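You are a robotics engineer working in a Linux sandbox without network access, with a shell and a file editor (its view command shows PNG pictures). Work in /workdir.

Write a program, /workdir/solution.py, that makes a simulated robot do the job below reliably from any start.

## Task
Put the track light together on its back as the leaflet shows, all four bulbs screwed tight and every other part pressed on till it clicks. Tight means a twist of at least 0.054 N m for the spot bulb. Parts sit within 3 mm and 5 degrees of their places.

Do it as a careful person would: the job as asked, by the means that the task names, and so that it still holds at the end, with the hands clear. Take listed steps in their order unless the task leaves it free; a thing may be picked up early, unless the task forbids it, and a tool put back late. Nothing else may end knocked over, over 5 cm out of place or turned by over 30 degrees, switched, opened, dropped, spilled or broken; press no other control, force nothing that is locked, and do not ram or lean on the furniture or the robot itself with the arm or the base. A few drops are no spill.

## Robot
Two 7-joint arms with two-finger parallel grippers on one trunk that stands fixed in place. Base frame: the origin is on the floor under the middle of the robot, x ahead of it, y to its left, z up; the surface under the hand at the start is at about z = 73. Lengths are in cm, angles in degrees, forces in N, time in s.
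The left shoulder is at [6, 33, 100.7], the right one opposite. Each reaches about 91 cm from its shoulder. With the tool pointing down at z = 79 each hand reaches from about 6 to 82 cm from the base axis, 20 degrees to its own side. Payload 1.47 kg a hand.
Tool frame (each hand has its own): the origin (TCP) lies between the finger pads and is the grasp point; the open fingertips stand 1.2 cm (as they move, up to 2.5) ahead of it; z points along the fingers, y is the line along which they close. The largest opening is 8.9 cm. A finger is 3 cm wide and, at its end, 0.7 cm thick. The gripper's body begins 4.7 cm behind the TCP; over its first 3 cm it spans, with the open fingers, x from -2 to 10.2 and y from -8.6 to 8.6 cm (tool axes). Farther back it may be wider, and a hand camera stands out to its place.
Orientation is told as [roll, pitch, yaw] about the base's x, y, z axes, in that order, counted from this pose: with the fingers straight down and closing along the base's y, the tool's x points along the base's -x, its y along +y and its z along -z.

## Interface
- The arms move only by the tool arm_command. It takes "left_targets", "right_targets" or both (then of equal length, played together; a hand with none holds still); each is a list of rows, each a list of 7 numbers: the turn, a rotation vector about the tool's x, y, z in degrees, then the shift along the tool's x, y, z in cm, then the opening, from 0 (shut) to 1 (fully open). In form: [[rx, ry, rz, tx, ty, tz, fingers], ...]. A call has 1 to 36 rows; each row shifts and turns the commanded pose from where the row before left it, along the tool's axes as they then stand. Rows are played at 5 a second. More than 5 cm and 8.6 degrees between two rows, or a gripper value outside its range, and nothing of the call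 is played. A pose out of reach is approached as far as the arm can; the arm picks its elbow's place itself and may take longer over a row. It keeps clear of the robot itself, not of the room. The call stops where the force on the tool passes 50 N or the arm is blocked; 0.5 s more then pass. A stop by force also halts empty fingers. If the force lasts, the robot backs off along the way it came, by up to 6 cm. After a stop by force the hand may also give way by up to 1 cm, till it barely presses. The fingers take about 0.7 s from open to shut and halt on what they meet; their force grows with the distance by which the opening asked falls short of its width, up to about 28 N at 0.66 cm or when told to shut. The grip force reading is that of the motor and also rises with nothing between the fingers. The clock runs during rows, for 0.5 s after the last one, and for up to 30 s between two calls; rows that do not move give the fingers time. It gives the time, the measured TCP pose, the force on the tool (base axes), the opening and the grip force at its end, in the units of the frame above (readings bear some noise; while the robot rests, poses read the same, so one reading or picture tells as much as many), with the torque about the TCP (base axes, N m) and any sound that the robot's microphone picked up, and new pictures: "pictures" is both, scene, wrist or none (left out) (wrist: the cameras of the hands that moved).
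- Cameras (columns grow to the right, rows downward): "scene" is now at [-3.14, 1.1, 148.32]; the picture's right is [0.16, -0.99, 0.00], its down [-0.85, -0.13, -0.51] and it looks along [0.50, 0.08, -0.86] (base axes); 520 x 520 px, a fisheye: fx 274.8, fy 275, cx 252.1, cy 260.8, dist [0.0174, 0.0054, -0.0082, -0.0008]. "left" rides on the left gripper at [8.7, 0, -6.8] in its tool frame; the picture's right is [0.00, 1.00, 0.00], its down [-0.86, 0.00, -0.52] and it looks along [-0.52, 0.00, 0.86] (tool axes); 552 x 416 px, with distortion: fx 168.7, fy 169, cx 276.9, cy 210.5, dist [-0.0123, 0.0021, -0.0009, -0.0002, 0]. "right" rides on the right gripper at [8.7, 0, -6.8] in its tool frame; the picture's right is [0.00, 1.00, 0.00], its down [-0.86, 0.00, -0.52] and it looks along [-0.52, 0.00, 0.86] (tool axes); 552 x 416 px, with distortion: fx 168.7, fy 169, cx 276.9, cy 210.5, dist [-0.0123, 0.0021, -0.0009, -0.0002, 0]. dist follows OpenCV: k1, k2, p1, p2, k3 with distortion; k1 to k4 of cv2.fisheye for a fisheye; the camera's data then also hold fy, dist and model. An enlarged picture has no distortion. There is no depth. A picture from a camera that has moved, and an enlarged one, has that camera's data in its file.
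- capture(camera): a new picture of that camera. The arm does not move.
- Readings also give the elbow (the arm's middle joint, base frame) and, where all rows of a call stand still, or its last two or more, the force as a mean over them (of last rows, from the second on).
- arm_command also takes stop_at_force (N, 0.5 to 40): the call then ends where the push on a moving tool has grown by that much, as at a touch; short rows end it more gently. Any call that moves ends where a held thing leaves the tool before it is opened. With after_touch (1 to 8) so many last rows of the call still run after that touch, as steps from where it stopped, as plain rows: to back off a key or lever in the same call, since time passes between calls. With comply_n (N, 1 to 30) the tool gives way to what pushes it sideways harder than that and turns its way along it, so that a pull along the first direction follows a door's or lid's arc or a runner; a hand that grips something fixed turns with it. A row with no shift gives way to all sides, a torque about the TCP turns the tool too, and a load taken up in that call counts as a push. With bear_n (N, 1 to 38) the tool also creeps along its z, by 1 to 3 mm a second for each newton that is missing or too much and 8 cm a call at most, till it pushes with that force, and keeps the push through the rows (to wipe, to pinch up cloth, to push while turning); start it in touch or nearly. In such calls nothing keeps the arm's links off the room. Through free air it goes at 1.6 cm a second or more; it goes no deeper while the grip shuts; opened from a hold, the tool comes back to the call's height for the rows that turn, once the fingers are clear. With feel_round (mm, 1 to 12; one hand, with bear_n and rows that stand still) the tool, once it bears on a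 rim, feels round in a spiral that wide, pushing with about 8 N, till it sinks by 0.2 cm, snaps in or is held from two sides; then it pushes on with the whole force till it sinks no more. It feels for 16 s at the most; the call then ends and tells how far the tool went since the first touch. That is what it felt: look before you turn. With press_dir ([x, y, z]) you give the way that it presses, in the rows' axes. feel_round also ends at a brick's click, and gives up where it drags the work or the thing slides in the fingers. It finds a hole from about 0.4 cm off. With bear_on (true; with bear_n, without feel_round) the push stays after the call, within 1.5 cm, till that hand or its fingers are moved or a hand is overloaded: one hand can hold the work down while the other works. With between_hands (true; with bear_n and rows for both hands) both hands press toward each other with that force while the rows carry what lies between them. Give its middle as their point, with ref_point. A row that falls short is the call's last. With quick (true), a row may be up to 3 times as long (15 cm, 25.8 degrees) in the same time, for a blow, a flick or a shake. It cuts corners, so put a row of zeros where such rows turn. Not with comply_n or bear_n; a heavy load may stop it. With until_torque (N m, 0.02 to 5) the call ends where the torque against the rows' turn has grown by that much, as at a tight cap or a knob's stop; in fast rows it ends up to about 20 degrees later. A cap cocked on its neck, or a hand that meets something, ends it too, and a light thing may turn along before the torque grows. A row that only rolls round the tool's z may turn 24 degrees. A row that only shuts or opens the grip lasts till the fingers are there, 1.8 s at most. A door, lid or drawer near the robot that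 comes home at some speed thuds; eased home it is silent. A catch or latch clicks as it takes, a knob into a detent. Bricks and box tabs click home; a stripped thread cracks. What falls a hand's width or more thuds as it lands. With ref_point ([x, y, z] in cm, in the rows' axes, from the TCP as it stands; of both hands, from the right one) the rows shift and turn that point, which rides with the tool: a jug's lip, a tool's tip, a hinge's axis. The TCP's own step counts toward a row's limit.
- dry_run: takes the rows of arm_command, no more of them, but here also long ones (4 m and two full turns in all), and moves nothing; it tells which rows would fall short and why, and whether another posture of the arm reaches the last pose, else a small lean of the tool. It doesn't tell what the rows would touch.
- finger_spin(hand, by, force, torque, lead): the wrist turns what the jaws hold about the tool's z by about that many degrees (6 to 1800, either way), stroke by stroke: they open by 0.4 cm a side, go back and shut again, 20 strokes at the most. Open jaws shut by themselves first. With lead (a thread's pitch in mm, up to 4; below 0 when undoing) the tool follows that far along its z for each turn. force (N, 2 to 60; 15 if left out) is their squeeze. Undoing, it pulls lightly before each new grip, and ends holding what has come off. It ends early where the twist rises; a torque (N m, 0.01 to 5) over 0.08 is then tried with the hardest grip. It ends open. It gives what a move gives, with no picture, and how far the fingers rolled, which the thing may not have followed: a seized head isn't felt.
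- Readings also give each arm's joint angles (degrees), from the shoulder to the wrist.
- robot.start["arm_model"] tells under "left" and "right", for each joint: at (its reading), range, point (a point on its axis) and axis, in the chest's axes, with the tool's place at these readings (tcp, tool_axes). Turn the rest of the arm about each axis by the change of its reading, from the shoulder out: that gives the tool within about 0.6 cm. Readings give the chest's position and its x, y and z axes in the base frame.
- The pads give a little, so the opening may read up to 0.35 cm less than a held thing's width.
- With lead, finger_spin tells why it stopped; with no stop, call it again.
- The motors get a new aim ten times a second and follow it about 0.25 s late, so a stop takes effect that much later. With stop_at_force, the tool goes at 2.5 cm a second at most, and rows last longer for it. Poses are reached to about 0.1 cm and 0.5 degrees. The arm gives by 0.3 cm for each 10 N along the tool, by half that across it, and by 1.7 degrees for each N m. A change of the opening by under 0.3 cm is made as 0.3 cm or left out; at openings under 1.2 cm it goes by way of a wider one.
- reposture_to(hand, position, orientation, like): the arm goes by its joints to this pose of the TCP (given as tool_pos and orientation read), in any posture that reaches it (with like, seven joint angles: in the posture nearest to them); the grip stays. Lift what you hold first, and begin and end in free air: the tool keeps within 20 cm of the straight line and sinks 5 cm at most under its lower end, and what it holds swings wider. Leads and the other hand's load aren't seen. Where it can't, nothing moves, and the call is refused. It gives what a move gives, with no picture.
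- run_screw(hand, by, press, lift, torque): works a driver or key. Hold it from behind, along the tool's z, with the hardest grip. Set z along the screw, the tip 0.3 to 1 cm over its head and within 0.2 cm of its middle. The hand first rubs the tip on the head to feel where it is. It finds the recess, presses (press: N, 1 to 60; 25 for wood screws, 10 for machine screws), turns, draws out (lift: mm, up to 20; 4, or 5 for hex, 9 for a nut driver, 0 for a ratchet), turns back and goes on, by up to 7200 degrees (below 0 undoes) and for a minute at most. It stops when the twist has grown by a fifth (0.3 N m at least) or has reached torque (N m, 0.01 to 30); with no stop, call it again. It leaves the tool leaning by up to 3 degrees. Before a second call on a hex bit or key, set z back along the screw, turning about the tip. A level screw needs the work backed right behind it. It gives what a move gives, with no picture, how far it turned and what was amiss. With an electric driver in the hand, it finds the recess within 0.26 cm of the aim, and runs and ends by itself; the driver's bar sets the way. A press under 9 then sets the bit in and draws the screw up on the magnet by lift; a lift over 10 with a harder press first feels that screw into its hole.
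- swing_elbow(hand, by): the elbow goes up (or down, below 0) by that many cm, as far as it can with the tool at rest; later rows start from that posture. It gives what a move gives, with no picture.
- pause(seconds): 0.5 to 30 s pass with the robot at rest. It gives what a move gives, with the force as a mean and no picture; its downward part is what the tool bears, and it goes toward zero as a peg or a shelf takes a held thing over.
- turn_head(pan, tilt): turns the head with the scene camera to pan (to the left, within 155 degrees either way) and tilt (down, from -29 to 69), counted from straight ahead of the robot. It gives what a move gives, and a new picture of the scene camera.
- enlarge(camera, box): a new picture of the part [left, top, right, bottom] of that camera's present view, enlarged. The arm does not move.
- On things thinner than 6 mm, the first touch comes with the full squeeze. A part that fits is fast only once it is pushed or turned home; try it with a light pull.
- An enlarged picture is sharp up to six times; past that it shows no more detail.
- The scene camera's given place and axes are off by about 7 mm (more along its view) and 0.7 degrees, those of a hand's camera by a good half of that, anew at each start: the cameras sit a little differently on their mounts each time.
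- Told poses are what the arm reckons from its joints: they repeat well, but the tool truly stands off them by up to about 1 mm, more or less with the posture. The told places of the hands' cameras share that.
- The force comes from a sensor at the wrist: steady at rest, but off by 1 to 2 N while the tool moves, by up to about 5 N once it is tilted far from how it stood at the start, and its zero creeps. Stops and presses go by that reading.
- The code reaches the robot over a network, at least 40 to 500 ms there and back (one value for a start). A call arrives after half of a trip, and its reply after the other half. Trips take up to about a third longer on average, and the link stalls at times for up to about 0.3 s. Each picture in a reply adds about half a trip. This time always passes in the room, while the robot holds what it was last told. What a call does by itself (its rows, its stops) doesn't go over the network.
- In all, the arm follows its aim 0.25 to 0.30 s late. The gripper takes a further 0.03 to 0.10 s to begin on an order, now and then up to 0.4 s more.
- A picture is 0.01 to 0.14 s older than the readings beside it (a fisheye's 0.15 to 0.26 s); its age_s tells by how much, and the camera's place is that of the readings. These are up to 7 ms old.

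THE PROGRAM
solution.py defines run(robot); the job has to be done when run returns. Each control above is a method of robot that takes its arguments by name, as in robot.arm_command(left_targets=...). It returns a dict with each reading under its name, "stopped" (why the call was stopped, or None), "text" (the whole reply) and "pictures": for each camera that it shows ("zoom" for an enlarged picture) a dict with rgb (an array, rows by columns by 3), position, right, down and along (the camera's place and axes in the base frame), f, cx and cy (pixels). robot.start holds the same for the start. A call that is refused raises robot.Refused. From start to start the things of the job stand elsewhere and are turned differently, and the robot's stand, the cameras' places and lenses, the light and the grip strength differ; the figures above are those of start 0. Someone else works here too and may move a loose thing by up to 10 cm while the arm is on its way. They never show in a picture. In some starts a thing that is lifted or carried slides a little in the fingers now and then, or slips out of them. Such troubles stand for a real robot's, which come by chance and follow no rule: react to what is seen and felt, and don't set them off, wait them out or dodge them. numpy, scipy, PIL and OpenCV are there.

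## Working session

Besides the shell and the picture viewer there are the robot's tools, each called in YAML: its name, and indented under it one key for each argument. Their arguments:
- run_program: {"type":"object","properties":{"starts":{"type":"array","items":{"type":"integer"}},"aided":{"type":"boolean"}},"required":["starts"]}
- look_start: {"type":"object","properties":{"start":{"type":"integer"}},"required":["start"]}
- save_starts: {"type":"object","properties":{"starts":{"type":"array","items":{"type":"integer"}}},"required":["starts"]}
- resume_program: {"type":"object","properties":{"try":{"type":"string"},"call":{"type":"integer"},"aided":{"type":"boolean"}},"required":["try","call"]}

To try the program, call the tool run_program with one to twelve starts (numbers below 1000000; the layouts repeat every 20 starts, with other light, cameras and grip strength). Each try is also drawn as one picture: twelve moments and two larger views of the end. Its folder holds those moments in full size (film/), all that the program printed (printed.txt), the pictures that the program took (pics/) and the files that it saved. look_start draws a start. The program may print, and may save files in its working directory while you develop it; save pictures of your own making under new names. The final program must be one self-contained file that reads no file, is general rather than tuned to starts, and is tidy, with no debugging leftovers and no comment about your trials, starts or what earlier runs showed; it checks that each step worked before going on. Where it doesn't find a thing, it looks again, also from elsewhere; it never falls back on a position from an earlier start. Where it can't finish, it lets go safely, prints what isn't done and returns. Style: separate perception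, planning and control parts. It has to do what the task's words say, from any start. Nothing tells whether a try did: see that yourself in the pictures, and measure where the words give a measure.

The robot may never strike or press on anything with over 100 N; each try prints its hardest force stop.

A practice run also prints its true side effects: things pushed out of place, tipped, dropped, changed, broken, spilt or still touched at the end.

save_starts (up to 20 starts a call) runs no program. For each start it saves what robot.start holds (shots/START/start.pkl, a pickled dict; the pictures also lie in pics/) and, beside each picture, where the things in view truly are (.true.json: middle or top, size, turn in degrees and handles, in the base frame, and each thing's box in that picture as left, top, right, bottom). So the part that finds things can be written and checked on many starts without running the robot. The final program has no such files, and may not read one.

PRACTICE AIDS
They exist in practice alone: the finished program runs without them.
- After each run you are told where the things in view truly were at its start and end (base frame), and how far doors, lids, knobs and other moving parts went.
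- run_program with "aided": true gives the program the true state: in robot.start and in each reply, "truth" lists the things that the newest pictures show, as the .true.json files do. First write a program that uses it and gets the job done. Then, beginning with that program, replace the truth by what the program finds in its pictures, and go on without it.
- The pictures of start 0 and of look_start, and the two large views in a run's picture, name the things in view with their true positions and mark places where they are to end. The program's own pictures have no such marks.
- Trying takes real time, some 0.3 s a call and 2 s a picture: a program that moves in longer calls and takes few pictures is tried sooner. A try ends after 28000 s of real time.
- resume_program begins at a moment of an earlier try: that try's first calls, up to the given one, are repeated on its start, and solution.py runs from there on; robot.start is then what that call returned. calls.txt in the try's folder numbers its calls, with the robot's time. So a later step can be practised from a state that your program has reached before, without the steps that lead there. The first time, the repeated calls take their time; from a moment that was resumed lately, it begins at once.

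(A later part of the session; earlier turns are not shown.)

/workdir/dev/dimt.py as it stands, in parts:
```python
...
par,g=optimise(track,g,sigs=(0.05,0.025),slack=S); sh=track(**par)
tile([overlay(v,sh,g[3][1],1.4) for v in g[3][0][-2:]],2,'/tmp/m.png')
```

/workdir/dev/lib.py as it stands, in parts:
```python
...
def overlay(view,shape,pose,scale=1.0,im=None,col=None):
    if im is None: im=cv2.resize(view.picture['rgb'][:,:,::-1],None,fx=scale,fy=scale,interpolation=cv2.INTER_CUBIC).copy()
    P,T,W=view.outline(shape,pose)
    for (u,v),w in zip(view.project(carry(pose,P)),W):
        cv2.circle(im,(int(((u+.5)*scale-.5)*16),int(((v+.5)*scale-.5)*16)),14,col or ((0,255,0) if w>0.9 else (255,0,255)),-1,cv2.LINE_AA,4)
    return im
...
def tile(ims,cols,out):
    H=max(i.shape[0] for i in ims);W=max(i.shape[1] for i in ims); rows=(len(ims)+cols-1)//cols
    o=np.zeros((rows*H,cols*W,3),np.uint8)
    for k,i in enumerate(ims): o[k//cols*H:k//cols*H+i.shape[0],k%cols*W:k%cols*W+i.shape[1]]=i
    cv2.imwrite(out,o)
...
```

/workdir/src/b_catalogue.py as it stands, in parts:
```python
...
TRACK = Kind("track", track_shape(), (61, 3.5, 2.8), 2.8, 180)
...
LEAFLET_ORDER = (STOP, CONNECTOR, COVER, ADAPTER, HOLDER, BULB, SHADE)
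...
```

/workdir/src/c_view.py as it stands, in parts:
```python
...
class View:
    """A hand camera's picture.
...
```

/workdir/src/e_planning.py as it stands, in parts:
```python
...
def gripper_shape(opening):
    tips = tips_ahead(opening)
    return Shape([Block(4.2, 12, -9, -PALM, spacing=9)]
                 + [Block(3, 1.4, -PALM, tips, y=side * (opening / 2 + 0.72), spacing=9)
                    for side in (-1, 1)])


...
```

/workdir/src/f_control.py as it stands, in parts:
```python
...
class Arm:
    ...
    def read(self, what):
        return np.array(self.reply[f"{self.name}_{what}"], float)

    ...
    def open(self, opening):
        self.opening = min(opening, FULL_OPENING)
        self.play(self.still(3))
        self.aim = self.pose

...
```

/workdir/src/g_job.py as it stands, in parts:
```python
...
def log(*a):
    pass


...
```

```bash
            if goal is goals[-1] or not np.allclose(start, goal, atol=0.05):
                rows += self.still(bool(rows)) + self.rows_between(start, goal, step)
                start = goal
        stopped = self.play(rows + self.still(rest))
        self.aim = self.pose
        if stopped:
            raise Trouble(stopped)

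    def move_exactly(self, goal, step=2.5):
        for _ in range(4):
            self.move(goal, step=step)
            if gap(self.pose, goal) < 0.025 and np.abs(rotation_vector(inverse(goal) @ self.pose)).max() < 0.3:
                return
        if gap(self.pose, goal) > 0.5:
            raise Trouble("the arm doesn't get there")

    def reposture(self, goal):
        angles = Rotation.from_matrix((goal @ DOWN)[:3, :3]).as_euler("xyz", degrees=True)
        self.note(self.robot.reposture_to(hand=self.name, position=goal[:3, 3].tolist(),
                                          orientation=angles.tolist(), like=self.POSTURE))
        self.aim = self.pose

    # Fingers

    def open(self, opening):
        self.opening = min(opening, FULL_OPENING)
        self.play(self.still(3))
        self.aim = self.pose

    def shut_on(self, width):
        """Shuts slowly, so that the part is centred before it is squeezed."""
        rows = [self.still(1, width + extra)[0] for extra in np.arange(1.0, -0.8, -0.35)]
        self.opening = 0.0
        self.play(rows + self.still(2))

    # Moves in touch

    def advance(self, distance, force, step):
        """Goes along the tool's z till something resists, and tells whether something did."""
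        count = max(1, int(np.ceil(distance / step)))
        row = [0.0] * 5 + [float(distance / count)] + self.still(1)[0][6:]
        stopped = self.play([row] * count + self.still(1), stop_at_force=force)
        self.aim = self.pose
        return bool(stopped)

    def bear(self, force, rows=8, **options):
        """Pushes along the tool's z with that force."""
        self.play(self.still(rows), bear_n=force, **options)
        self.aim = self.pose

    def spin(self, degrees, torque, lead):
        """Turns what stands between the fingers, and tells whether the twist rose to the torque."""
        self.note(self.robot.finger_spin(hand=self.name, by=degrees, force=15, torque=torque, lead=lead))
        self.aim, self.opening = self.pose, self.width
        return "rose" in self.reply["text"]
E
cat > src/g_job.py <<'E'


# ==================================================================================================
# The job
# ==================================================================================================

SURVEY_BOX = (96, 0, 456, 270)      # the part of a hand camera's view that is clear of the gripper
WORK_AREA = (57, 0), (32, 56)       # middle and half size of what the two arms reach
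TIGHT = 0.07                        # N m, with a margin over the twist that is asked for
THREAD_LEAD = 3.4                   # mm


def log(*a):
    pass


class Job:
    def __init__(self, robot):
        self.arms = {1: Arm(robot, "left"), -1: Arm(robot, "right")}
        self.arm = self.arms[1]         # the arm at work; the other one is parked
        self.scene = Scene()
        self.load = None                # the part in the fingers
        self.held = None                # its pose in the tool's frame

    # Getting about

    def below(self):
        """How far the fingers or their load reach under the TCP."""
        return tips_ahead(2) if self.load is None else self.held[2, 3]

    def travel(self, goal, stay_up=False):
        """Goes up, over everything on the way, and down to the goal."""
        arm = self.arm
        z = self.scene.travel_height(arm.aim, goal, self.below(), self.load)
        over_goal = at_height(goal, max(z, goal[2, 3]))
        arm.move(at_height(arm.aim, max(z, arm.aim[2, 3])), over_goal, *[] if stay_up else [goal],
                 step=4.5 if self.load is None else 3.5)

    def park(self):
        arm = self.arm
        arm.opening = FULL_OPENING if arm.opening == 0 else arm.opening
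        self.travel(parking_pose(arm.side))
        if abs(arm.read("joint angles")[2]) > 15:
            arm.reposture(parking_pose(arm.side))

    def use(self, side):
        if self.arm.side != side:
            self.park()
            self.arm = self.arms[side]

    # Looking

    def survey(self):
        """Calibrates both cameras, and finds the track and the parts."""
        for arm in self.arms[-1], self.arms[1]:
            arm.reposture(parking_pose(arm.side))
        views, heights = [], []
        for arm in self.arms[-1], self.arms[1]:
            self.arm, own = arm, []
            for pose in survey_poses(arm.side):
                arm.move(pose)
                own.append(arm.view(SURVEY_BOX))
            heights.append(self.calibrate(own))
            views += [View(view.picture, arm.mount, view.blockers) for view in own]
            arm.move(parking_pose(arm.side))
        self.scene.mat = float(np.mean(heights))
        track = find_upright(TRACK, views, self.scene.mat, *WORK_AREA)[0]
        log("track", track)
        if track.match < LEAST_MATCH:
            raise Trouble("the track wasn't found")
        self.scene.track = Part(TRACK, track.pose)
        self.add_parts(views, *WORK_AREA)

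    def add_parts(self, views, middle, half):
        """Adds to the scene the missing parts that the views show, the plainest ones last."""
        for kind in HOLDER, SHADE, BULB, COVER, ADAPTER, CONNECTOR, STOP:
            if self.scene.missing(kind):
                for fit in find_upright(kind, views, self.scene.mat, middle, half, len(kind.places) + 3):
                    part = Part(kind, fit.pose)
                    if fit.match > LEAST_MATCH and self.scene.missing(kind) and not self.scene.taken(part):
                        self.scene.parts.append(part)
                        log("found", kind.name, fit)

    def calibrate(self, views):
        """Finds how the camera sits by looking at one bulb from all round; gives the mat's height."""
        arm = self.arm
        bulb = best_of(find_upright(BULB, [view], z, (50, 26 * arm.side), (14, 14), z_slack=1.5)[0]
                       for view, z in product(views, (72, 73.5, 75, 76.5, 78)))
        log("calibration bulb", bulb)
        face = carry(bulb.pose, BULB.face * UP)
        sightings = []
        for number in range(8):
            arm.move(calibration_poses(arm.side, face)[number])
            view = arm.view_of([face], 3.8)
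            fit = best_of(find_upright(BULB, [view], face[2] - BULB.face + dz, face, (2, 2), z_slack=1.0)[0]
                          for dz in ((0, -1, 1) if number < 3 else (0,)))
            if fit.match > LEAST_MATCH:
                sightings.append((view.told, carry(inverse(view.pose) @ fit.pose, BULB.face * UP)))
                arm.mount, face, miss = solve_mount(sightings)
            log("sighting", fit, face, miss)
        log("mount", arm.mount[:3, 3], rotation_vector(arm.mount))
        arm.move(at_height(arm.aim, face[2] + 16), rest=0)
        return face[2] - BULB.face

    def search(self, kind, near):
        """Looks for missing parts from above, round a place first and then all over the mat."""
        spots = [near[:3, 3]] + sorted(([57, y, 0] for y in (-30, -10, 10, 30)),
                                       key=lambda spot: abs(spot[1] - near[1, 3]))
        for x, y, _ in spots:
            self.use(self.arm.side if self.arm.side * y > -8 else -self.arm.side)
            side = self.arm.side
            self.travel(pointing_down(min(x, 62), y + 4 * side, self.scene.mat + 24, 90 * side))
            self.add_parts([self.arm.view(SURVEY_BOX)], (x, y), (18, 18))
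            if not self.scene.missing(kind):
                return

    def look_at(self, part, margin):
        return self.arm.view_of(part.corners, margin, self.scene.blockers(part.pose[:3, 3], part))

    def measure_load(self):
        """Sees anew how the part sits between the fingers."""
        arm, part = self.arm, self.load
        part.pose = arm.pose @ self.held
        view = arm.view_of(part.corners, 0.3)
        tool = arm.tool_in(view)
        fit = refine_held(part.kind, tool @ self.held, view)
        log("held", fit, "change", inverse(tool @ self.held) @ fit.pose)
        if fit.match < LEAST_MATCH:
            raise Trouble("it doesn't sit right in the fingers")
        self.held, part.pose = inverse(tool) @ fit.pose, fit.pose

    def measure_base(self, kind, place):
        """Sees anew where the part stands that takes this one."""
        base = self.scene.fitted(GOES_ON[kind], place)
        point = np.array([place if base.kind is TRACK else 0, 0, base.kind.face])
        view = self.arm.view_of([carry(base.pose, point)], 4.2, self.scene.blockers(carry(base.pose, point), base))
        fit = refine_standing(base.kind, base.pose, view, point)
        log("base", base.kind.name, fit, "change", carry(fit.pose, point) - carry(base.pose, point))
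        if fit.match < LEAST_MATCH:
            raise Trouble(f"the {base.kind.name} isn't seen where it should be")
        base.pose = fit.pose

    # Taking a part

    def take(self, part):
        arm, kind, scene = self.arm, part.kind, self.scene
        width = kind.size[1]
        arm.opening = width + PLAY
        for _ in range(3):
            grip = plan_grip(scene, arm.side, part)
            above = at_height(grip, part.top + 1.2 + tips_ahead(arm.opening))
            self.travel(above) if gap(arm.aim, above) > 1 else arm.move(above)
            fit = find_upright(kind, [self.look_at(part, 1.0)], scene.mat, part.pose[:2, 3], (2, 2))[0]
            log("above", fit)
            if fit.match < LEAST_MATCH:
                scene.parts.remove(part)
                raise Trouble("it isn't where it was")
            moved, part.pose = gap(fit.pose, part.pose), fit.pose
            if moved > 0.7:
                continue
            grip = plan_grip(scene, arm.side, part)
            arm.move(at_height(grip, above[2, 3]), rest=0)
            if arm.advance(arm.aim[2, 3] - grip[2, 3], 10, 0.5):
                log("touched on the way down")
                arm.move(above)
                continue
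            fit = refine_standing(kind, part.pose, self.look_at(part, 0.3))
            log("between", fit, "tool", arm.pose)
            if fit.match < LEAST_MATCH or gap(fit.pose, arm.pose) > 0.45:
                arm.move(above)
                continue
            part.pose = fit.pose
            arm.shut_on(width)
            log("shut", arm.width)
            if abs(arm.width - width) > 0.35:
                arm.open(width + PLAY)
                arm.move(above)
                continue
            self.load, self.held = part, self.centred(part)
            return
        raise Trouble("it couldn't be gripped")

    def centred(self, part):
        """The part's pose in the tool's frame once the pads have centred and squared it."""
        held = inverse(self.arm.pose) @ part.pose
        held[1, 3] = 0
        if part.kind is not BULB:
            held = held @ turn(z=wrap(yaw_of(self.arm.pose) - yaw_of(part.pose), part.kind.period or 360))
        return held

    # Putting a part on

    def tool_for(self, home):
        """The tool pose that brings the load to its home, with the camera toward the middle."""
        load_yaw = yaw_of(DOWN @ self.held)
        yaw = working_yaw(self.arm.side, yaw_of(home))
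        spin = load_yaw if self.load.kind.round else load_yaw - wrap(load_yaw, 180)
        return upright(*home[:3, 3], yaw + spin) @ inverse(self.held)

    def line_up(self, place):
        """Carries the load to just over where it enters; gives its home."""
        arm, kind, scene = self.arm, self.load.kind, self.scene
        aside = shift(z=kind.entry + 3) @ self.tool_for(scene.home(kind, place)) @ shift(x=-3.5)
        self.travel(aside, stay_up=True)
        self.measure_load()
        self.measure_base(kind, place)
        home = scene.home(kind, place)
        tool = self.tool_for(home)
        arm.move(at_height(tool, arm.aim[2, 3]), shift(z=kind.entry + 1.0) @ tool, step=2.5, rest=1)
        arm.move_exactly(shift(z=kind.entry + 0.5) @ tool)
        return home

    def height_over(self, home):
        return (self.arm.pose @ self.held)[2, 3] - home[2, 3]

    def insert(self, home):
        """Lowers the load into the part that takes it."""
        arm, kind = self.arm, self.load.kind
        if kind.entry > 3:
            arm.advance(self.height_over(home) - 1.5, 6, 0.45)
        arm.advance(self.height_over(home) + 0.3, 6, 0.25)
        log("touch", self.height_over(home), "off", (arm.pose @ self.held - home)[:2, 3])
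        arm.bear(4 if kind is BULB else 10, 5, comply_n=2)
        log("bear", self.height_over(home), "off", (arm.pose @ self.held - home)[:2, 3])
        if self.height_over(home) > kind.catch + 0.15:
            arm.bear(4 if kind is BULB else 12, 5, feel_round=3)
            log("felt", self.height_over(home), "off", (arm.pose @ self.held - home)[:2, 3], arm.reply["text"][-300:])

    def let_go(self):
        arm, part = self.arm, self.load
        part.pose = arm.pose @ self.held
        self.load = None
        arm.open(part.kind.size[1] + PLAY)

    def rise_over(self, part):
        arm = self.arm
        tool = pointing_down(*arm.aim[:2, 3], part.top + 2 + tips_ahead(arm.opening), yaw_of(arm.aim))
        arm.move(tool, step=2.5)

    def inspect(self, part, home):
        """Looks how the part sits, and gives its height over its home."""
        guess = upright(*home[:3, 3], yaw_of(part.pose))
        view = self.look_at(part, 0.5)
        if part.kind is BULB:
            guess = find_upright(BULB, [view], home[2, 3], home[:2, 3], (1, 1), z_slack=0.5)[0].pose
        fit = refine_standing(part.kind, guess, view, tilt=1.0, z_slack=0.5)
        log("inspect", fit, "off", fit.pose[:3, 3] - home[:3, 3])
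        part.pose = fit.pose
        return fit.pose[2, 3] - home[2, 3] if fit.match > LEAST_MATCH else np.inf

    def press_with_tips(self, part, force):
        arm, kind = self.arm, part.kind
        arm.opening = kind.press_span
        face = part.pose[2, 3] + kind.face + tips_ahead(kind.press_span)
        tool = pointing_down(*part.pose[:2, 3], face + 0.6, yaw_of(arm.aim))
        arm.move(at_height(tool, arm.aim[2, 3]))
        arm.move_exactly(tool)
        arm.advance(1.5, 6, 0.25)
        log("tips touch", arm.pose[2, 3] - face)
        arm.bear(force, 10, comply_n=3)
        log("tips pressed", arm.pose[2, 3] - face, arm.clicked)
        arm.move(shift(z=2.5) @ tool, step=1.0, rest=0)

    def press_home(self, home):
        arm, part = self.arm, self.load
        if part.kind is not SHADE:
            arm.bear(25, 10, comply_n=3)
            log("press", self.height_over(home), "off", (arm.pose @ self.held - home)[:2, 3], arm.clicked)
        self.let_go()
        self.rise_over(part)
        over = self.inspect(part, home)
        for force in 26, 30, 34:
            if arm.clicked:
                break
            self.press_with_tips(part, force)
            arm.opening = part.kind.size[1] + PLAY
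            self.rise_over(part)
            over = self.inspect(part, home)
        return arm.clicked and abs(over) < 0.4

    def screw_home(self, home):
        arm, part = self.arm, self.load
        tight = arm.spin(1080, TIGHT, THREAD_LEAD)
        log("spun", self.height_over(home), tight, arm.pose, arm.reply["text"][-150:])
        self.let_go()
        self.rise_over(part)
        return tight and abs(self.inspect(part, home)) < 0.35

    def install(self, part, place):
        self.take(part)
        home = self.line_up(place)
        self.arm.clicked = False
        self.insert(home)
        done = self.screw_home(home) if part.kind is BULB else self.press_home(home)
        part.place = place
        log("DONE" if done else "NOT FAST", part.kind.name, place)

    def recover(self):
        arm = self.arm
        if self.load is not None:
            self.scene.parts.remove(self.load)
            self.load = None
            arm.open(FULL_OPENING)

    def assemble(self, kind):
        scene, troubles = self.scene, 0
        while troubles < 4:
            places = [place for place in kind.places
                      if not scene.fitted(kind, place) and scene.fitted(GOES_ON[kind], place)]
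            if not places:
                return
            if scene.missing(kind):
                self.search(kind, self.arm.aim)
            choice = plan_next(scene, kind, places, self.arm.side)
            if choice is None:
                return
            side, part, place = choice
            log("=====", kind.name, part.pose, place, side)
            try:
                self.use(side)
                self.install(part, place)
            except Trouble as trouble:
                troubles += 1
                print(f"{kind.name}: {trouble}")
                self.recover()


def run(robot):
    job = Job(robot)
    job.survey()
    for kind in LEAFLET_ORDER:
        job.assemble(kind)
    job.park()
    for kind in LEAFLET_ORDER:
        count = sum(not job.scene.fitted(kind, place) for place in kind.places)
        if count:
            print(f"Not done: {count} x {kind.name}")
E
cat > dev/debug.py <<'E'


# ---- dev only ----
import time as _time, traceback as _tb, pickle as _pk
_S = dict(t=0, n=0, f=None, rec=[], last=None, ev=[])
def _fmt(v):
    if isinstance(v, Fit): return _fmt(v.pose) + ' m=%.2f' % v.match
    if isinstance(v, np.ndarray) and v.shape == (4, 4):
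        r = rotation_vector(v @ DOWN if v[2, 2] < -0.5 else v)
        w = v @ DOWN if v[2, 2] < -0.5 else v
        return '<%.2f %.2f %.2f y%.1f t%.1f,%.1f>' % (*v[:3, 3], yaw_of(v), *np.degrees(np.arcsin(np.clip(w[:2, 2], -1, 1))))
    if isinstance(v, np.ndarray): return '[' + ' '.join('%.2f' % x for x in v.ravel()) + ']'
    if isinstance(v, (float, np.floating)): return '%.2f' % v
    return str(v).replace('\n', ' | ')
def log(*a):
    _S['f'].write('%6.1f #%d ' % (_S['t'], _S['n']) + ' '.join(map(_fmt, a)) + '\n'); _S['f'].flush()
class _Proxy:
    def __init__(s, r): s.r = r; s.start = r.start; s.Refused = r.Refused
    def __getattr__(s, name):
        def call(**k):
            rep = getattr(s.r, name)(**k); _S['n'] += 1; _S['t'] = rep.get('t', _S['t'])
            for p in rep.get('pictures', {}).values(): p['n'] = _S['n']
            if name not in ('enlarge', 'capture', 'dry_run'):
                h = k.get('hand') or ('left' if 'left_targets' in k else 'right')
                extra = [l for l in rep['text'].split('\n') if not (l.startswith(('left_', 'right_', 't:', 'chest', 'head', 'stops so')) or 'joints allow' in l)]
                opts = {a: b for a, b in k.items() if 'targets' not in a and a not in ('hand', 'like', 'position', 'orientation')}
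                log('   .', h[0], name[:4], len(k.get(h + '_targets', [])), opts or '', rep[h + '_tool_pos'], rep[h + '_orientation'], 'F', rep[h + '_force'], 'T', rep[h + '_wrist_torque'], 'w', rep[h + '_gripper_width'], 'q', [int(x) for x in rep[h + '_joint angles']], *extra)
                for l in extra:
                    if 'left the tool' in l or 'blocked' in l or ('heard' in l and 'snap' not in l): _S['ev'].append('%.0f:%s' % (_S['t'], l[:70]))
            return rep
        return call
def _wrap(name):
    f = globals()[name]
    def g(kind, a, b, *r, **k):
        out = f(kind, a, b, *r, **k)
        vs = a if isinstance(a, list) else [b]
        _S['rec'].append(dict(fn=name, kind=kind.name, guess=None if isinstance(a, list) else a, args=(b,) + r if isinstance(a, list) else r, kw=k, views=[(v.picture.get('n'), inverse(v.told) @ v.pose, [p for s, p in v.blockers]) for v in vs], out=[(o.pose, o.match) for o in (out if isinstance(out, list) else [out])]))
        return out
    globals()[name] = g
for _n in ('find_upright', 'refine_standing', 'refine_held'): _wrap(_n)
_run = run
def run(robot):
    import builtins
    _S.update(t=0, n=0, f=open('log.txt', 'w'), rec=[], ev=[]); c = _time.process_time()
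    def pr(*a): log('PRINT', *a); builtins.print('%.0f' % _S['t'], *a)
    globals()['print'] = pr
    try: _run(_Proxy(robot))
    except Exception: pr(_tb.format_exc()[-900:])
    _pk.dump(_S['rec'], open('rec.pkl', 'wb'))
    builtins.print('cpu %.0f' % (_time.process_time() - c), _S['ev'])
E
cat > dev/build.sh <<'E'
#!/bin/bash
# dev build: sources + debug layer (+ optional extra file)
cd /workdir; cat src/[a-z]_*.py dev/debug.py $1 > solution.py; python3 -c "import ast;ast.parse(open('solution.py').read())"
E
chmod +x dev/build.sh; dev/build.sh
sed -i 's/out.append(.*/out.append("%s%.2f%s"%("*" if ok else "",f.match,"" if ok else "(%.0f,%.0f)"%(x,y)))/' dev/t_det.py
python3 - <<'E'
s=open('dev/t_det.py').read()
a=s.index('        t=time.time(); g='); b=s.index('            ok=min')
s=s[:a]+'''        t=time.time(); c=find_upright(k,vs,74.72,(57,0),(32,56),len(TRUE[k])+3); t=time.time()-t; out=[]
        for f in c:
            x,y=f.pose[:2,3]
'''+s[b:].replace('len(yaws),','').replace('(0,14)','(9,)')
open('dev/t_det.py','w').write(s.replace('(0,14)','(9,)'))
s=open('dev/t_hand.py').read()
s=s.replace("f=fit_shape(k.shape,guess,[g],[.3,.1,.3,.7,2,1])","f=refine_held(k,guess,g)").replace('range(4):\n            guess','range(2):\n            guess').split('for s in (0,5,9,14):\n  for n,sg')[0].replace("for k in K if k!='cover'","for k in ('shade','conn','stop')")
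open('dev/t_hand.py','w').write(s)
E
(python3 dev/t_det.py > /tmp/a.txt & python3 dev/t_hand.py; wait; cat /tmp/a.txt)
```

```text
l shade 0 refz 74.69 mean [ 0.02  0.   -0.   -0.33  0.93] sd [0. 0. 0. 0.]
l shade 5 refz 74.73 mean [ 0.02 -0.    0.   -0.27  0.91] sd [0. 0. 0. 0.]
l shade 9 refz 74.68 mean [ 0.03 -0.01  0.01 -0.18  0.94] sd [0.   0.   0.   0.01]
l shade 14 refz 74.80 mean [ 0.02  0.01  0.01 -0.39  0.9 ] sd [0.   0.   0.   0.05]
l conn 0 refz 74.71 mean [-0.06  0.01 -0.03 -0.3   0.76] sd [0.02 0.01 0.01 0.41]
l conn 5 refz 74.72 mean [-0.05 -0.02 -0.03  0.13  0.74] sd [0.01 0.01 0.   0.16]
l conn 9 refz 74.70 mean [-0.01  0.01 -0.03 -0.59  0.78] sd [0.01 0.   0.   0.05]
l conn 14 refz 74.87 mean [-0.06  0.03 -0.1  -0.72  0.75] sd [0.01 0.01 0.   0.16]
l stop 0 refz 74.73 mean [-0.09  0.01 -0.06  0.25  0.8 ] sd [0.01 0.   0.   0.27]
l stop 5 refz 74.69 mean [-0.05 -0.05 -0.03  0.46  0.82] sd [0.   0.   0.01 0.18]
l stop 9 refz 74.68 mean [-0.04 -0.02 -0.04 -0.07  0.85] sd [0.01 0.   0.   0.27]
l stop 14 refz 74.80 mean [-0.07  0.   -0.04  0.61  0.82] sd [0.01 0.   0.   0.29]
r cover 0 refz 74.72 mean [ 0.    0.01 -0.    0.49  0.8 ] sd [0.   0.   0.   0.01]
r cover 5 refz 74.85 mean [-0.01 -0.02  0.    0.2   0.82] sd [0.   0.01 0.   0.  ]
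r cover 9 refz 74.63 mean [-0.02 -0.01  0.    0.38  0.81] sd [0.   0.   0.   0.05]
r cover 14 refz 74.82 mean [-0.02  0.    0.01  0.15  0.83] sd [0.   0.   0.   0.02]
r stop 0 refz 74.80 mean [ 0.14  0.01 -0.07 -0.94  0.79] sd [0.   0.01 0.   0.05]
r stop 5 refz 74.87 mean [ 0.06  0.   -0.03 -0.65  0.84] sd [0.   0.01 0.   0.09]
r stop 9 refz 74.66 mean [ 0.04  0.   -0.04 -0.04  0.75] sd [0.02 0.   0.01 0.44]
r stop 14 refz 74.83 mean [ 0.04 -0.01 -0.01 -0.79  0.8 ] sd [0.05 0.   0.01 1.26]
9 track 6.4s *0.60 0.48(66,-1) 0.45(66,5) 0.41(66,-9)
9 end stop 2.2s *0.62 0.48(54,-24) 0.46(54,-21) *0.45 0.42(55,15)
9 power connector 2.2s *0.67 0.41(62,6) 0.37(62,-2) 0.37(54,-13)
9 cover 3.7s *0.61 0.36(67,-0) 0.29(61,4) 0.29(69,-36)
9 adapter 2.5s *0.69 *0.66 *0.65 *0.64 0.36(62,5) 0.28(62,-1) 0.27(63,-34)
9 holder 1.4s *0.88 *0.88 *0.80 *0.79 0.48(54,7) 0.41(54,-32) 0.21(54,-4)
9 bulb 1.3s *0.66 *0.62 *0.54 *0.46 0.32(54,-4) 0.32(46,8) 0.28(46,-4)
9 shade 1.0s *0.78 *0.71 *0.71 *0.63 0.29(46,8) 0.28(46,-4) 0.27(46,-13)
```

```bash
cd /workdir; sed -i 's/if fit.match > LEAST_MATCH and self.scene.missing(kind)/if fit.match > 0.35 and self.scene.missing(kind)/' src/g_job.py; dev/build.sh
```

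```text
(no output)
```

run_program:
  starts: [0,5]

```text
start 0: the program ran to its end; ended at 272 s after 151 calls; force stops 0; side effects: none; picture: runs/016_start0/film.png
truly, at the start (base frame, cm): end stop middle [70.8, 39.2, 76.2], turned -90.0 degrees; track adapter middle [54.5, 25.7, 78.8], turned -90.0 degrees; track adapter middle [54.5, -13.3, 78.8], turned -90.0 degrees; track adapter middle [54.5, -22.3, 78.8], turned -90.0 degrees; end stop middle [70.8, -35.8, 76.2], turned -90.0 degrees; lamp holder middle [45.5, 16.9, 77.2], turned -90.0 degrees; lamp holder middle [45.5, -4.1, 77.2], turned -90.0 degrees; power connector middle [63.0, 39.2, 76.2], turned -90.0 degrees; lamp holder middle [45.5, -13.5, 77.2], turned -90.0 degrees; spot bulb middle [45.5, 35.2, 78.3], turned -90.0 degrees; connector cover middle [63.5, -36.6, 76.9], turned -90.0 degrees; spot bulb middle [45.5, -22.8, 78.3], turned -90.0 degrees; spot bulb middle [45.5, -31.8, 78.3], turned -90.0 degrees; lamp shade middle [54.5, 35.2, 77.7], turned -90.0 degrees; track adapter middle [54.5, 16.7, 78.8], turned -90.0 degrees; lamp shade middle [54.5, -3.8, 77.7], turned -90.0 degrees
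truly, at the end (base frame, cm): end stop middle [65.9, 30.4, 77.6], turned -90.0 degrees; track adapter middle [54.5, 25.7, 78.8], turned -90.0 degrees; track adapter middle [54.5, -13.3, 78.8], turned -90.0 degrees; track adapter middle [54.5, -22.3, 78.8], turned -90.0 degrees; end stop middle [65.9, -27.0, 77.6], turned -90.0 degrees; lamp holder middle [45.5, 16.9, 77.2], turned -90.0 degrees; lamp holder middle [45.5, -4.1, 77.2], turned -90.0 degrees; power connector middle [65.9, 1.7, 77.6], turned -90.0 degrees; lamp holder middle [45.5, -13.5, 77.2], turned -90.0 degrees; spot bulb middle [45.5, 35.2, 78.3], turned -90.0 degrees; connector cover middle [65.9, 1.7, 77.7], turned -90.0 degrees; spot bulb middle [45.5, -22.8, 78.3], turned -90.0 degrees; spot bulb middle [45.5, -31.8, 78.3], turned -90.0 degrees; lamp shade middle [54.5, 35.2, 77.7], turned -90.0 degrees; track adapter middle [54.5, 16.7, 78.8], turned -90.0 degrees; lamp shade middle [54.5, -3.8, 77.7], turned -90.0 degrees
128 end stop: it isn't where it was
249 adapter: it isn't where it was
255 adapter: it isn't where it was
262 adapter: it isn't where it was
268 adapter: it isn't where it was
272 Not done: 4 x adapter
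272 Not done: 4 x holder
272 Not done: 4 x bulb
272 Not done: 4 x shade
cpu 33 []

start 5: the program ran to its end; ended at 270 s after 146 calls; force stops 0; side effects: none; picture: runs/016_start5/film.png
truly, at the start (base frame, cm): end stop middle [70.8, 39.2, 76.2], turned -90.0 degrees; track adapter middle [54.5, 25.7, 78.8], turned -90.0 degrees; track adapter middle [54.5, -13.3, 78.8], turned -90.0 degrees; track adapter middle [54.5, -22.3, 78.8], turned -90.0 degrees; end stop middle [70.8, -35.8, 76.2], turned -90.0 degrees; lamp holder middle [45.5, 16.9, 77.2], turned -90.0 degrees; lamp holder middle [45.5, -4.1, 77.2], turned -90.0 degrees; power connector middle [63.0, 39.2, 76.2], turned -90.0 degrees; lamp holder middle [45.5, -13.5, 77.2], turned -90.0 degrees; spot bulb middle [45.5, 35.2, 78.3], turned -90.0 degrees; connector cover middle [63.5, -36.6, 76.9], turned -90.0 degrees; spot bulb middle [45.5, -22.8, 78.3], turned -90.0 degrees; spot bulb middle [45.5, -31.8, 78.3], turned -90.0 degrees; lamp shade middle [54.5, 35.2, 77.7], turned -90.0 degrees; track adapter middle [54.5, 16.7, 78.8], turned -90.0 degrees; lamp shade middle [54.5, -3.8, 77.7], turned -90.0 degrees
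truly, at the end (base frame, cm): end stop middle [65.8, 30.4, 77.6], turned -90.0 degrees; track adapter middle [54.5, 25.7, 78.8], turned -90.0 degrees; track adapter middle [54.5, -13.3, 78.8], turned -90.0 degrees; track adapter middle [54.5, -22.3, 78.8], turned -90.0 degrees; end stop middle [66.0, -27.0, 77.6], turned -90.0 degrees; lamp holder middle [45.5, 16.9, 77.2], turned -90.0 degrees; lamp holder middle [45.5, -4.1, 77.2], turned -90.0 degrees; power connector middle [65.9, 1.7, 77.6], turned -90.0 degrees; lamp holder middle [45.5, -13.5, 77.2], turned -90.0 degrees; spot bulb middle [45.5, 35.2, 78.3], turned -90.0 degrees; connector cover middle [65.9, 1.7, 77.7], turned -90.0 degrees; spot bulb middle [45.5, -22.8, 78.3], turned -90.0 degrees; spot bulb middle [45.5, -31.8, 78.3], turned -90.0 degrees; lamp shade middle [54.5, 35.2, 77.7], turned -90.0 degrees; track adapter middle [54.5, 16.7, 78.8], turned -90.0 degrees; lamp shade middle [54.5, -3.8, 77.7], turned -90.0 degrees
126 end stop: it isn't where it was
246 adapter: it isn't where it was
253 adapter: it isn't where it was
260 adapter: it isn't where it was
266 adapter: it isn't where it was
270 Not done: 4 x adapter
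270 Not done: 4 x holder
270 Not done: 4 x bulb
270 Not done: 4 x shade
cpu 31 []
```

```bash
cd /workdir; grep -v '   \. ' runs/016_start0/log.txt | cut -c1-170 | sed -n '1,11p;21,200p'; grep -A26 '=====' runs/016_start0/log.txt | sed -n 1,34p | grep '   \. ' | cut -c1-200
```

```text
   9.0 #6 calibration bulb <45.63 -22.73 75.22 y29.8 t-0.0,0.0> m=0.69
  12.8 #8 sighting <45.62 -22.69 75.17 y29.9 t0.0,-0.0> m=0.93 [45.62 -22.69 82.27] 0.00
  15.1 #10 sighting <45.64 -22.77 75.16 y29.9 t0.0,-0.0> m=0.94 [45.66 -22.87 82.29] 0.00
  17.3 #12 sighting <45.77 -22.86 75.14 y29.9 t0.0,0.0> m=0.83 [45.56 -22.87 81.98] 0.00
  20.9 #14 sighting <45.45 -22.76 74.88 y29.9 t0.0,0.0> m=0.86 [45.58 -22.74 81.98] 0.00
  24.2 #16 sighting <45.57 -22.72 74.84 y29.8 t0.0,0.0> m=0.81 [45.57 -22.74 81.95] 0.03
  27.2 #18 sighting <45.56 -22.72 74.84 y30.0 t0.0,-0.0> m=0.86 [45.56 -22.74 81.95] 0.02
  30.1 #20 sighting <45.56 -22.75 74.88 y30.0 t0.0,0.0> m=0.94 [45.56 -22.74 81.94] 0.02
  32.6 #22 sighting <45.55 -22.71 74.84 y30.0 t0.0,0.0> m=0.78 [45.56 -22.74 81.92] 0.02
  32.6 #22 mount [-0.10 -0.25 0.22] [-0.30 0.09 -0.04]
  40.7 #28 calibration bulb <45.59 25.81 75.29 y30.2 t0.0,-0.0> m=0.62
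  67.5 #46 track <66.06 1.76 74.66 y90.0 t-0.0,-0.0> m=0.68
  67.5 #46 found holder <45.55 16.89 74.72 y0.0 t0.0,-0.0> m=0.86
  67.5 #46 found holder <45.57 7.49 74.70 y-0.0 t0.0,0.0> m=0.86
  67.5 #46 found holder <45.48 -13.43 74.66 y0.0 t0.0,0.0> m=0.85
  67.5 #46 found holder <45.53 -4.03 74.80 y-0.0 t0.0,-0.0> m=0.83
  67.5 #46 found shade <54.49 -31.76 74.66 y0.0 t-0.0,-0.0> m=0.78
  67.5 #46 found shade <54.52 35.19 74.73 y-0.0 t-0.0,0.0> m=0.74
  67.5 #46 found shade <54.52 7.17 74.40 y0.0 t0.0,0.0> m=0.70
  67.5 #46 found shade <54.50 -3.68 74.57 y-0.0 t-0.0,0.0> m=0.65
  67.5 #46 found bulb <45.48 -22.75 74.65 y30.4 t-0.0,-0.0> m=0.64
  67.5 #46 found bulb <45.49 26.20 74.65 y30.0 t0.0,0.0> m=0.58
  67.5 #46 found bulb <45.52 35.18 74.66 y29.3 t-0.0,0.0> m=0.57
  67.5 #46 found bulb <45.41 -31.78 74.56 y29.8 t-0.0,-0.0> m=0.55
  67.5 #46 found cover <63.52 -36.56 74.64 y90.0 t0.0,-0.0> m=0.71
  67.5 #46 found adapter <54.51 -13.25 74.68 y89.8 t-0.0,0.0> m=0.67
  67.5 #46 found adapter <54.53 25.69 74.70 y90.1 t-0.0,-0.0> m=0.65
  67.5 #46 found adapter <54.52 -22.22 74.69 y90.0 t-0.0,-0.0> m=0.63
  67.5 #46 found adapter <54.57 16.70 74.69 y90.2 t-0.0,-0.0> m=0.63
  67.5 #46 found power connector <63.02 39.21 74.67 y90.4 t0.0,0.0> m=0.63
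  67.5 #46 found end stop <70.83 39.19 74.68 y90.1 t0.0,0.0> m=0.54
  67.5 #46 found end stop <70.84 -35.63 74.71 y90.3 t0.0,-0.0> m=0.50
  67.5 #46 ===== end stop <70.83 39.19 74.68 y90.1 t0.0,0.0> 28.70 1
  84.8 #48 above <70.77 39.26 74.70 y90.3 t0.0,-0.0> m=0.89
  87.9 #51 between <70.78 39.31 74.67 y90.4 t0.0,-0.0> m=0.83 tool <70.67 39.29 78.71 y90.2 t0.2,0.0>
  90.8 #52 shut 3.49
  93.6 #54 held <66.15 33.94 84.08 y90.3 t-0.0,-0.3> m=0.89 change <0.04 0.06 -0.07 y0.1 t-0.2,0.0>
  93.6 #55 base track <66.05 1.70 74.75 y90.1 t-0.0,-0.0> m=0.77 change [-0.07 -0.06 0.09]
 103.7 #61 touch 1.01 off [0.03 0.02]
 105.4 #62 bear 1.00 off [0.04 0.02]
 113.8 #63 felt 1.02 off [-0.10 -0.07] went since the first touch: [-0.2, -0.14, 0.03] | chest position: [0.02, 0.0, 100.68] | chest axes: [[1.0, 0.0, 0.0], [0.0, 1.0, 0.
 116.5 #64 press -0.34 off [-0.29 0.11] True
 120.4 #67 inspect <65.75 30.42 76.05 y90.6 t0.0,-0.0> m=0.79 off [-0.25 0.02 -0.09]
 120.4 #67 DONE end stop 28.70
 120.4 #67 ===== end stop <70.84 -35.63 74.71 y90.3 t0.0,-0.0> -28.70 -1
 128.3 #70 above <70.94 -34.39 74.80 y84.8 t-0.0,0.0> m=0.20
 128.3 #70 PRINT end stop: it isn't where it was
 131.9 #72 found end stop <70.85 -35.66 74.79 y90.8 t0.0,0.0> m=0.49
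 131.9 #72 ===== end stop <70.85 -35.66 74.79 y90.8 t0.0,0.0> -28.70 -1
 135.5 #74 above <70.86 -35.82 74.74 y90.1 t-0.0,0.0> m=0.87
 138.5 #77 between <70.88 -35.84 74.73 y89.9 t-0.0,0.0> m=0.81 tool <70.82 -35.91 78.71 y-89.8 t-0.1,-0.3>
 141.5 #78 shut 3.49
 144.3 #80 held <66.14 -30.52 84.07 y90.2 t0.2,0.9> m=0.85 change <-0.19 -0.09 -0.05 y-0.0 t0.5,0.1>
 144.3 #81 base track <66.02 1.72 74.80 y90.3 t-0.0,-0.0> m=0.75 change [0.05 0.02 0.06]
 154.4 #87 touch 1.20 off [0.07 0.07]
 156.0 #88 bear 1.18 off [0.11 0.07]
 160.7 #89 felt 0.00 off [-0.00 -0.28] e the first touch: [-0.2, -0.24, -1.2] | chest position: [0.01, 0.02, 100.71] | chest axes: [[1.0, 0.0, 0.0001], [0.0, 1.0, 0.0], [
 163.3 #90 press -0.18 off [0.02 -0.28] True
 167.3 #93 inspect <66.05 -27.07 76.12 y89.9 t0.0,0.0> m=0.77 off [-0.10 -0.09 -0.08]
 167.3 #93 DONE end stop -28.70
 167.3 #93 ===== power connector <63.02 39.21 74.67 y90.4 t0.0,0.0> 0.00 1
 176.4 #97 above <62.98 39.27 74.70 y90.3 t-0.0,0.0> m=0.80
 179.5 #100 between <62.97 39.26 74.69 y90.1 t0.0,0.0> m=0.80 tool <63.07 39.19 78.68 y90.6 t-0.1,0.3>
 182.5 #101 shut 3.20
 186.7 #103 held <65.90 5.30 84.08 y90.5 t0.2,-0.2> m=0.77 change <0.05 0.06 -0.01 y0.3 t-0.1,-0.0>
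 186.7 #104 base track <65.93 1.66 74.73 y90.2 t-0.0,-0.0> m=0.79 change [-0.09 -0.06 -0.08]
 197.2 #110 touch 1.09 off [0.03 -0.01]
 198.8 #111 bear 1.04 off [-0.02 0.06]
 201.5 #112 press -0.05 off [-0.09 0.16] True
 205.4 #115 inspect <65.92 1.77 76.11 y90.3 t-0.0,-0.1> m=0.82 off [-0.01 0.10 -0.02]
 205.4 #115 DONE power connector 0.00
 205.4 #115 ===== cover <63.52 -36.56 74.64 y90.0 t0.0,-0.0> 0.00 -1
 213.6 #118 above <63.57 -36.63 74.74 y89.9 t0.0,-0.0> m=0.80
 217.4 #121 between <63.55 -36.65 74.69 y89.9 t0.0,-0.0> m=0.74 tool <63.56 -36.70 79.10 y-90.4 t-0.0,-0.1>
 220.5 #122 shut 5.62
 224.8 #124 held <65.78 -1.63 84.07 y90.8 t-0.0,-0.2> m=0.73 change <-0.08 -0.07 0.03 y0.3 t-0.4,0.0>
 224.8 #125 base power connector <65.98 1.70 76.13 y90.1 t-0.0,-0.1> m=0.86 change [0.06 -0.07 0.02]
 236.3 #131 touch 0.15 off [0.09 -0.09]
 238.0 #132 bear 0.11 off [0.12 -0.09]
 240.6 #133 press -0.02 off [0.09 -0.17] True
 244.6 #136 inspect <66.01 1.66 75.53 y90.3 t0.0,-0.3> m=0.76 off [0.03 -0.04 -0.00]
 244.6 #136 DONE cover 0.00
 244.6 #136 ===== adapter <54.52 -22.22 74.69 y90.0 t-0.0,-0.0> -22.50 -1
 248.6 #138 above <54.57 -21.35 74.78 y90.0 t0.0,-0.0> m=0.29
 248.6 #138 PRINT adapter: it isn't where it was
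 251.8 #140 found adapter <54.53 -22.22 74.74 y89.9 t0.0,0.0> m=0.75
 251.8 #140 ===== adapter <54.53 -22.22 74.74 y89.9 t0.0,0.0> -22.50 -1
 255.0 #142 above <54.56 -21.35 74.78 y90.0 t0.0,0.0> m=0.29
 255.0 #142 PRINT adapter: it isn't where it was
 258.3 #144 found adapter <54.51 -22.16 74.77 y90.0 t0.0,-0.0> m=0.70
 258.3 #144 ===== adapter <54.51 -22.16 74.77 y90.0 t0.0,-0.0> -22.50 -1
 261.7 #146 above <54.58 -21.30 74.78 y90.0 t0.0,-0.0> m=0.30
 261.7 #146 PRINT adapter: it isn't where it was
 264.9 #148 found adapter <54.52 -22.29 74.59 y89.9 t-0.0,0.0> m=0.73
 264.9 #148 ===== adapter <54.52 -22.29 74.59 y89.9 t-0.0,0.0> -22.50 -1
 268.5 #150 above <54.58 -21.37 74.77 y90.0 t0.0,-0.0> m=0.29
 268.5 #150 PRINT adapter: it isn't where it was
 272.4 #151 PRINT Not done: 4 x adapter
 272.4 #151 PRINT Not done: 4 x holder
 272.4 #151 PRINT Not done: 4 x bulb
 272.4 #151 PRINT Not done: 4 x shade
  84.8 #47    . l arm_ 15  [70.86, 39.34, 80.96] [-0.3, 0.0, 90.2] F [-0.3, -0.1, -0.1] T [0.01, -0.04, 0.0] w 5.08 q [-13, 45, 11, 77, -9, 57, -90]
  85.9 #49    . l arm_ 1  [70.77, 39.3, 80.91] [0.2, 0.0, 90.2] F [-0.4, -0.3, 0.4] T [0.04, -0.07, 0.0] w 5.08 q [-13, 45, 11, 77, -9, 58, -90]
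  87.9 #50    . l arm_ 6 {'stop_at_force': 10} [70.67, 39.29, 78.71] [0.2, 0.0, 90.2] F [0.2, -0.2, 0.2] T [0.03, 0.03, 0.01] w 5.08 q [-13, 47, 10, 77, -9, 55, -90]
  90.8 #52    . l arm_ 8  [70.69, 39.29, 78.71] [0.2, 0.0, 90.2] F [0.5, -0.2, 0.5] T [0.02, 0.08, 0.01] w 3.49 q [-13, 47, 10, 77, -9, 55, -90]
  93.6 #53    . l arm_ 11  [66.18, 33.93, 88.18] [0.2, 0.0, 90.2] F [-0.6, -0.6, 0.2] T [0.09, -0.09, 0.0] w 3.49 q [-11, 30, 13, 90, -7, 60, -85]
  96.9 #56    . l arm_ 9  [66.03, 30.38, 82.65] [0.2, 0.0, 90.2] F [-0.3, -0.3, 0.2] T [0.04, -0.04, 0.0] w 3.49 q [-8, 34, 13, 93, -9, 53, -81]
  98.1 #57    . l arm_ 3  [66.12, 30.28, 82.2] [0.2, 0.4, 89.8] F [-0.1, -0.2, 0.3] T [0.03, -0.02, 0.0] w 3.49 q [-8, 35, 13, 93, -9, 52, -82]
  99.4 #58    . l arm_ 3  [66.12, 30.41, 82.19] [0.2, 0.4, 89.8] F [0.0, -0.2, 0.3] T [0.02, -0.01, 0.0] w 3.49 q [-8, 35, 13, 93, -9, 52, -82]
 100.6 #59    . l arm_ 3  [66.03, 30.37, 82.12] [0.3, -0.1, 90.3] F [-0.2, -0.3, 0.4] T [0.04, -0.04, 0.0] w 3.49 q [-8, 35, 13, 93, -9, 52, -81]
 101.9 #60    . l arm_ 3  [66.04, 30.3, 82.11] [0.2, 0.4, 89.8] F [-0.1, -0.4, -0.1] T [0.05, -0.03, 0.0] w 3.49 q [-8, 35, 13, 93, -9, 52, -82]
 103.7 #61    . l arm_ 10 {'stop_at_force': 6} [66.1, 30.38, 81.27] [0.2, 0.4, 89.8] F [-0.1, 0.2, 0.8] T [0.04, -0.01, 0.0] w 3.49 q [-8, 36, 13, 93, -9, 51, -82] stopped in row 6 (left hand): the fo
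 105.4 #62    . l arm_ 5 {'bear_n': 10, 'comply_n': 2} [66.09, 30.38, 81.26] [-0.2, 0.4, 89.8] F [-1.6, 0.7, 8.4] T [0.07, 0.01, 0.02] w 3.49 q [-8, 35, 13, 94, -9, 50, -81]
 113.8 #63    . l arm_ 5 {'bear_n': 12, 'feel_round': 3} [65.89, 30.26, 81.28] [-1.0, -0.1, 90.1] F [1.0, 0.6, 1.3] T [0.04, -0.03, -0.01] w 3.49 q [-8, 34, 13, 95, -10, 49, -80] the left tool went si
 116.5 #64    . l arm_ 10 {'bear_n': 25, 'comply_n': 3} [65.74, 30.46, 79.92] [-0.4, 0.2, 90.2] F [-8.4, 1.9, 25.4] T [0.06, 0.25, -0.01] w 3.49 q [-8, 36, 13, 95, -10, 48, -81] heard: snap
 118.8 #65    . l arm_ 3  [65.74, 30.46, 79.93] [-0.4, 0.2, 90.2] F [-0.2, -0.2, 0.3] T [0.02, -0.04, 0.01] w 5.08 q [-8, 36, 13, 96, -10, 48, -81]
 120.4 #66    . l arm_ 5  [65.46, 30.47, 81.31] [0.3, 0.3, 90.2] F [-0.2, -0.1, -0.5] T [0.01, -0.04, 0.0] w 5.08 q [-9, 34, 13, 95, -9, 51, -81]
 124.6 #68    . l arm_ 16  [43.11, 29.88, 105.08] [0.4, -0.1, 90.1] F [-0.1, -0.5, -0.3] T [0.06, -0.02, 0.0] w 5.08 q [-12, -21, 14, 123, 5, 77, -89]
 128.3 #69    . r arm_ 15  [70.81, -35.7, 80.93] [0.0, -0.2, -89.7] F [-0.1, 0.2, 0.3] T [-0.04, -0.02, -0.01] w 5.08 q [10, 46, -17, 78, 14, 58, -100]
 131.9 #71    . r arm_ 13  [62.04, -39.75, 98.82] [0.0, -0.2, -89.7] F [-0.2, -0.2, 0.0] T [0.02, -0.03, -0.01] w 5.08 q [10, 18, -21, 90, 6, 71, -101]
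```

```bash
cd /workdir; cat >> dev/lib.py <<'E'
import json
KINDS={k.name:k for k in (TRACK,)+LEAFLET_ORDER}
def loadpic(run,n):
    f=glob.glob(f'/workdir/runs/{run}/pics/{n:03d}_*.json')[0]; p=json.load(open(f))
    p={k:(np.array(v) if isinstance(v,list) else v) for k,v in p.items()}; p['rgb']=cv2.imread(f[:-5]+'.png')[:,:,::-1].copy(); return p
def recs(run): return pickle.load(open(f'/workdir/runs/{run}/rec.pkl','rb'))
def recview(run,r,i=0,w=None):
    n,m,bl=r['views'][i]; k=KINDS[r['kind']]
    v=View(loadpic(run,n),m); v.tool=bl[-1]
    v.blockers=[(gripper_shape(w or (k.size[1]+(0 if r['fn']=='refine_held' else 1.6) if k is not TRACK else 3.3)),bl[-1])]
    return v
def showrecs(items,cols=3,out='/tmp/m.png',size=500):
    ims=[]
    for run,n in items:
        r=max((r for r in recs(run) if r['views'][0][0]==n),key=lambda r:r['out'][0][1]); v=recview(run,r); k=KINDS[r['kind']]
        im=overlay(v,k.shape,r['out'][0][0],1.5); im=cv2.resize(im,(size,size*im.shape[0]//im.shape[1]),interpolation=cv2.INTER_AREA)
        cv2.putText(im,f'{run[-8:]} #{n} {r["fn"]} {r["out"][0][1]:.2f}',(5,15),0,0.5,(0,255,255),1); ims.append(im)
    tile(ims,cols,out)
E
cat > dev/show.py <<'E'
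exec(open('/workdir/dev/lib.py').read())
items=[];run=None
for a in sys.argv[1:]:
    if a.isdigit(): items.append((run,int(a)))
    else: run=a
showrecs(items,3 if len(items)!=4 else 2,size=540 if len(items)!=4 else 700)
E
python3 dev/show.py 016_start0 51 54 55 77 80 81; grep -v '   \. ' runs/016_start5/log.txt | cut -c1-150 | grep -E 'between|held|base|touch|bear|felt|press|inspect'
```

```text
  95.0 #51 between <70.72 39.28 74.70 y90.3 t0.0,-0.0> m=0.81 tool <70.76 39.21 78.80 y90.4 t-0.3,-0.0>
 101.1 #54 held <65.88 34.00 84.08 y90.0 t0.3,-0.3> m=0.89 change <0.02 0.08 -0.04 y0.1 t-0.3,-0.0>
 101.1 #55 base track <65.96 1.71 74.77 y90.1 t0.0,0.0> m=0.76 change [0.00 -0.02 0.06]
 109.4 #59 touch 0.92 off [0.00 0.02]
 111.2 #60 bear 0.28 off [-0.21 0.07]
 113.8 #61 press -0.14 off [-0.16 0.10] True
 117.7 #64 inspect <65.77 30.49 76.14 y90.2 t0.0,-0.0> m=0.78 off [-0.17 0.09 -0.04]
 136.3 #74 between <70.82 -35.87 74.75 y89.9 t-0.0,0.0> m=0.84 tool <70.78 -35.88 78.72 y-89.8 t0.1,-0.1>
 142.6 #77 held <65.85 -30.49 84.28 y90.2 t-0.3,0.5> m=0.87 change <0.03 0.06 -0.04 y-0.0 t0.4,0.0>
 142.6 #78 base track <65.89 1.72 74.82 y90.2 t0.0,0.0> m=0.77 change [0.01 0.01 0.05]
 154.4 #84 touch 0.01 off [0.04 -0.05]
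 156.2 #85 bear 0.00 off [0.05 -0.05]
 158.9 #86 press -0.14 off [0.06 -0.06] True
 162.5 #89 inspect <66.04 -27.03 76.17 y90.0 t0.0,0.0> m=0.78 off [0.04 -0.05 -0.04]
 175.1 #96 between <62.93 39.28 74.72 y90.1 t0.0,0.0> m=0.78 tool <62.95 39.26 78.71 y90.3 t0.0,0.0>
 182.8 #99 held <65.85 5.24 84.38 y90.4 t0.0,-0.2> m=0.75 change <-0.03 0.06 -0.02 y0.2 t-0.2,-0.0>
 182.8 #100 base track <65.85 1.69 74.76 y90.2 t0.0,0.0> m=0.80 change [-0.05 -0.03 -0.06]
 194.3 #106 touch 1.04 off [0.05 0.02]
 196.0 #107 bear 1.03 off [0.05 0.01]
 198.7 #108 press -0.06 off [0.02 0.12] True
 202.8 #111 inspect <65.85 1.81 76.14 y90.1 t-0.1,-0.0> m=0.80 off [0.00 0.13 -0.02]
 215.3 #117 between <63.49 -36.67 74.76 y90.1 t-0.0,-0.0> m=0.79 tool <63.54 -36.62 79.16 y-89.8 t0.1,0.1>
 223.1 #120 held <65.72 -1.68 84.41 y90.1 t-0.4,-0.2> m=0.73 change <0.14 0.06 0.01 y-0.1 t-0.2,0.1>
 223.1 #121 base power connector <65.90 1.73 76.16 y90.2 t-0.1,-0.0> m=0.87 change [0.05 -0.09 0.02]
 233.7 #126 touch 0.16 off [0.04 0.03]
 235.4 #127 bear 0.13 off [0.08 0.05]
 238.1 #128 press -0.00 off [0.02 0.09] True
 241.7 #131 inspect <65.92 1.72 75.57 y90.3 t-0.1,-0.1> m=0.75 off [0.02 -0.00 0.01]Traceback (most recent call last):
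  File "/workdir/dev/show.py", line 6, in <module>
    showrecs(items,3 if len(items)!=4 else 2,size=540 if len(items)!=4 else 700)
    ~~~~~~~~^^^^^^^^^^^^^^^^^^^^^^^^^^^^^^^^^^^^^^^^^^^^^^^^^^^^^^^^^^^^^^^^^^^^
  File "<string>", line 38, in showrecs
  File "<string>", line 32, in recview
  File "<string>", line 27, in loadpic
IndexError: list index out of range
```

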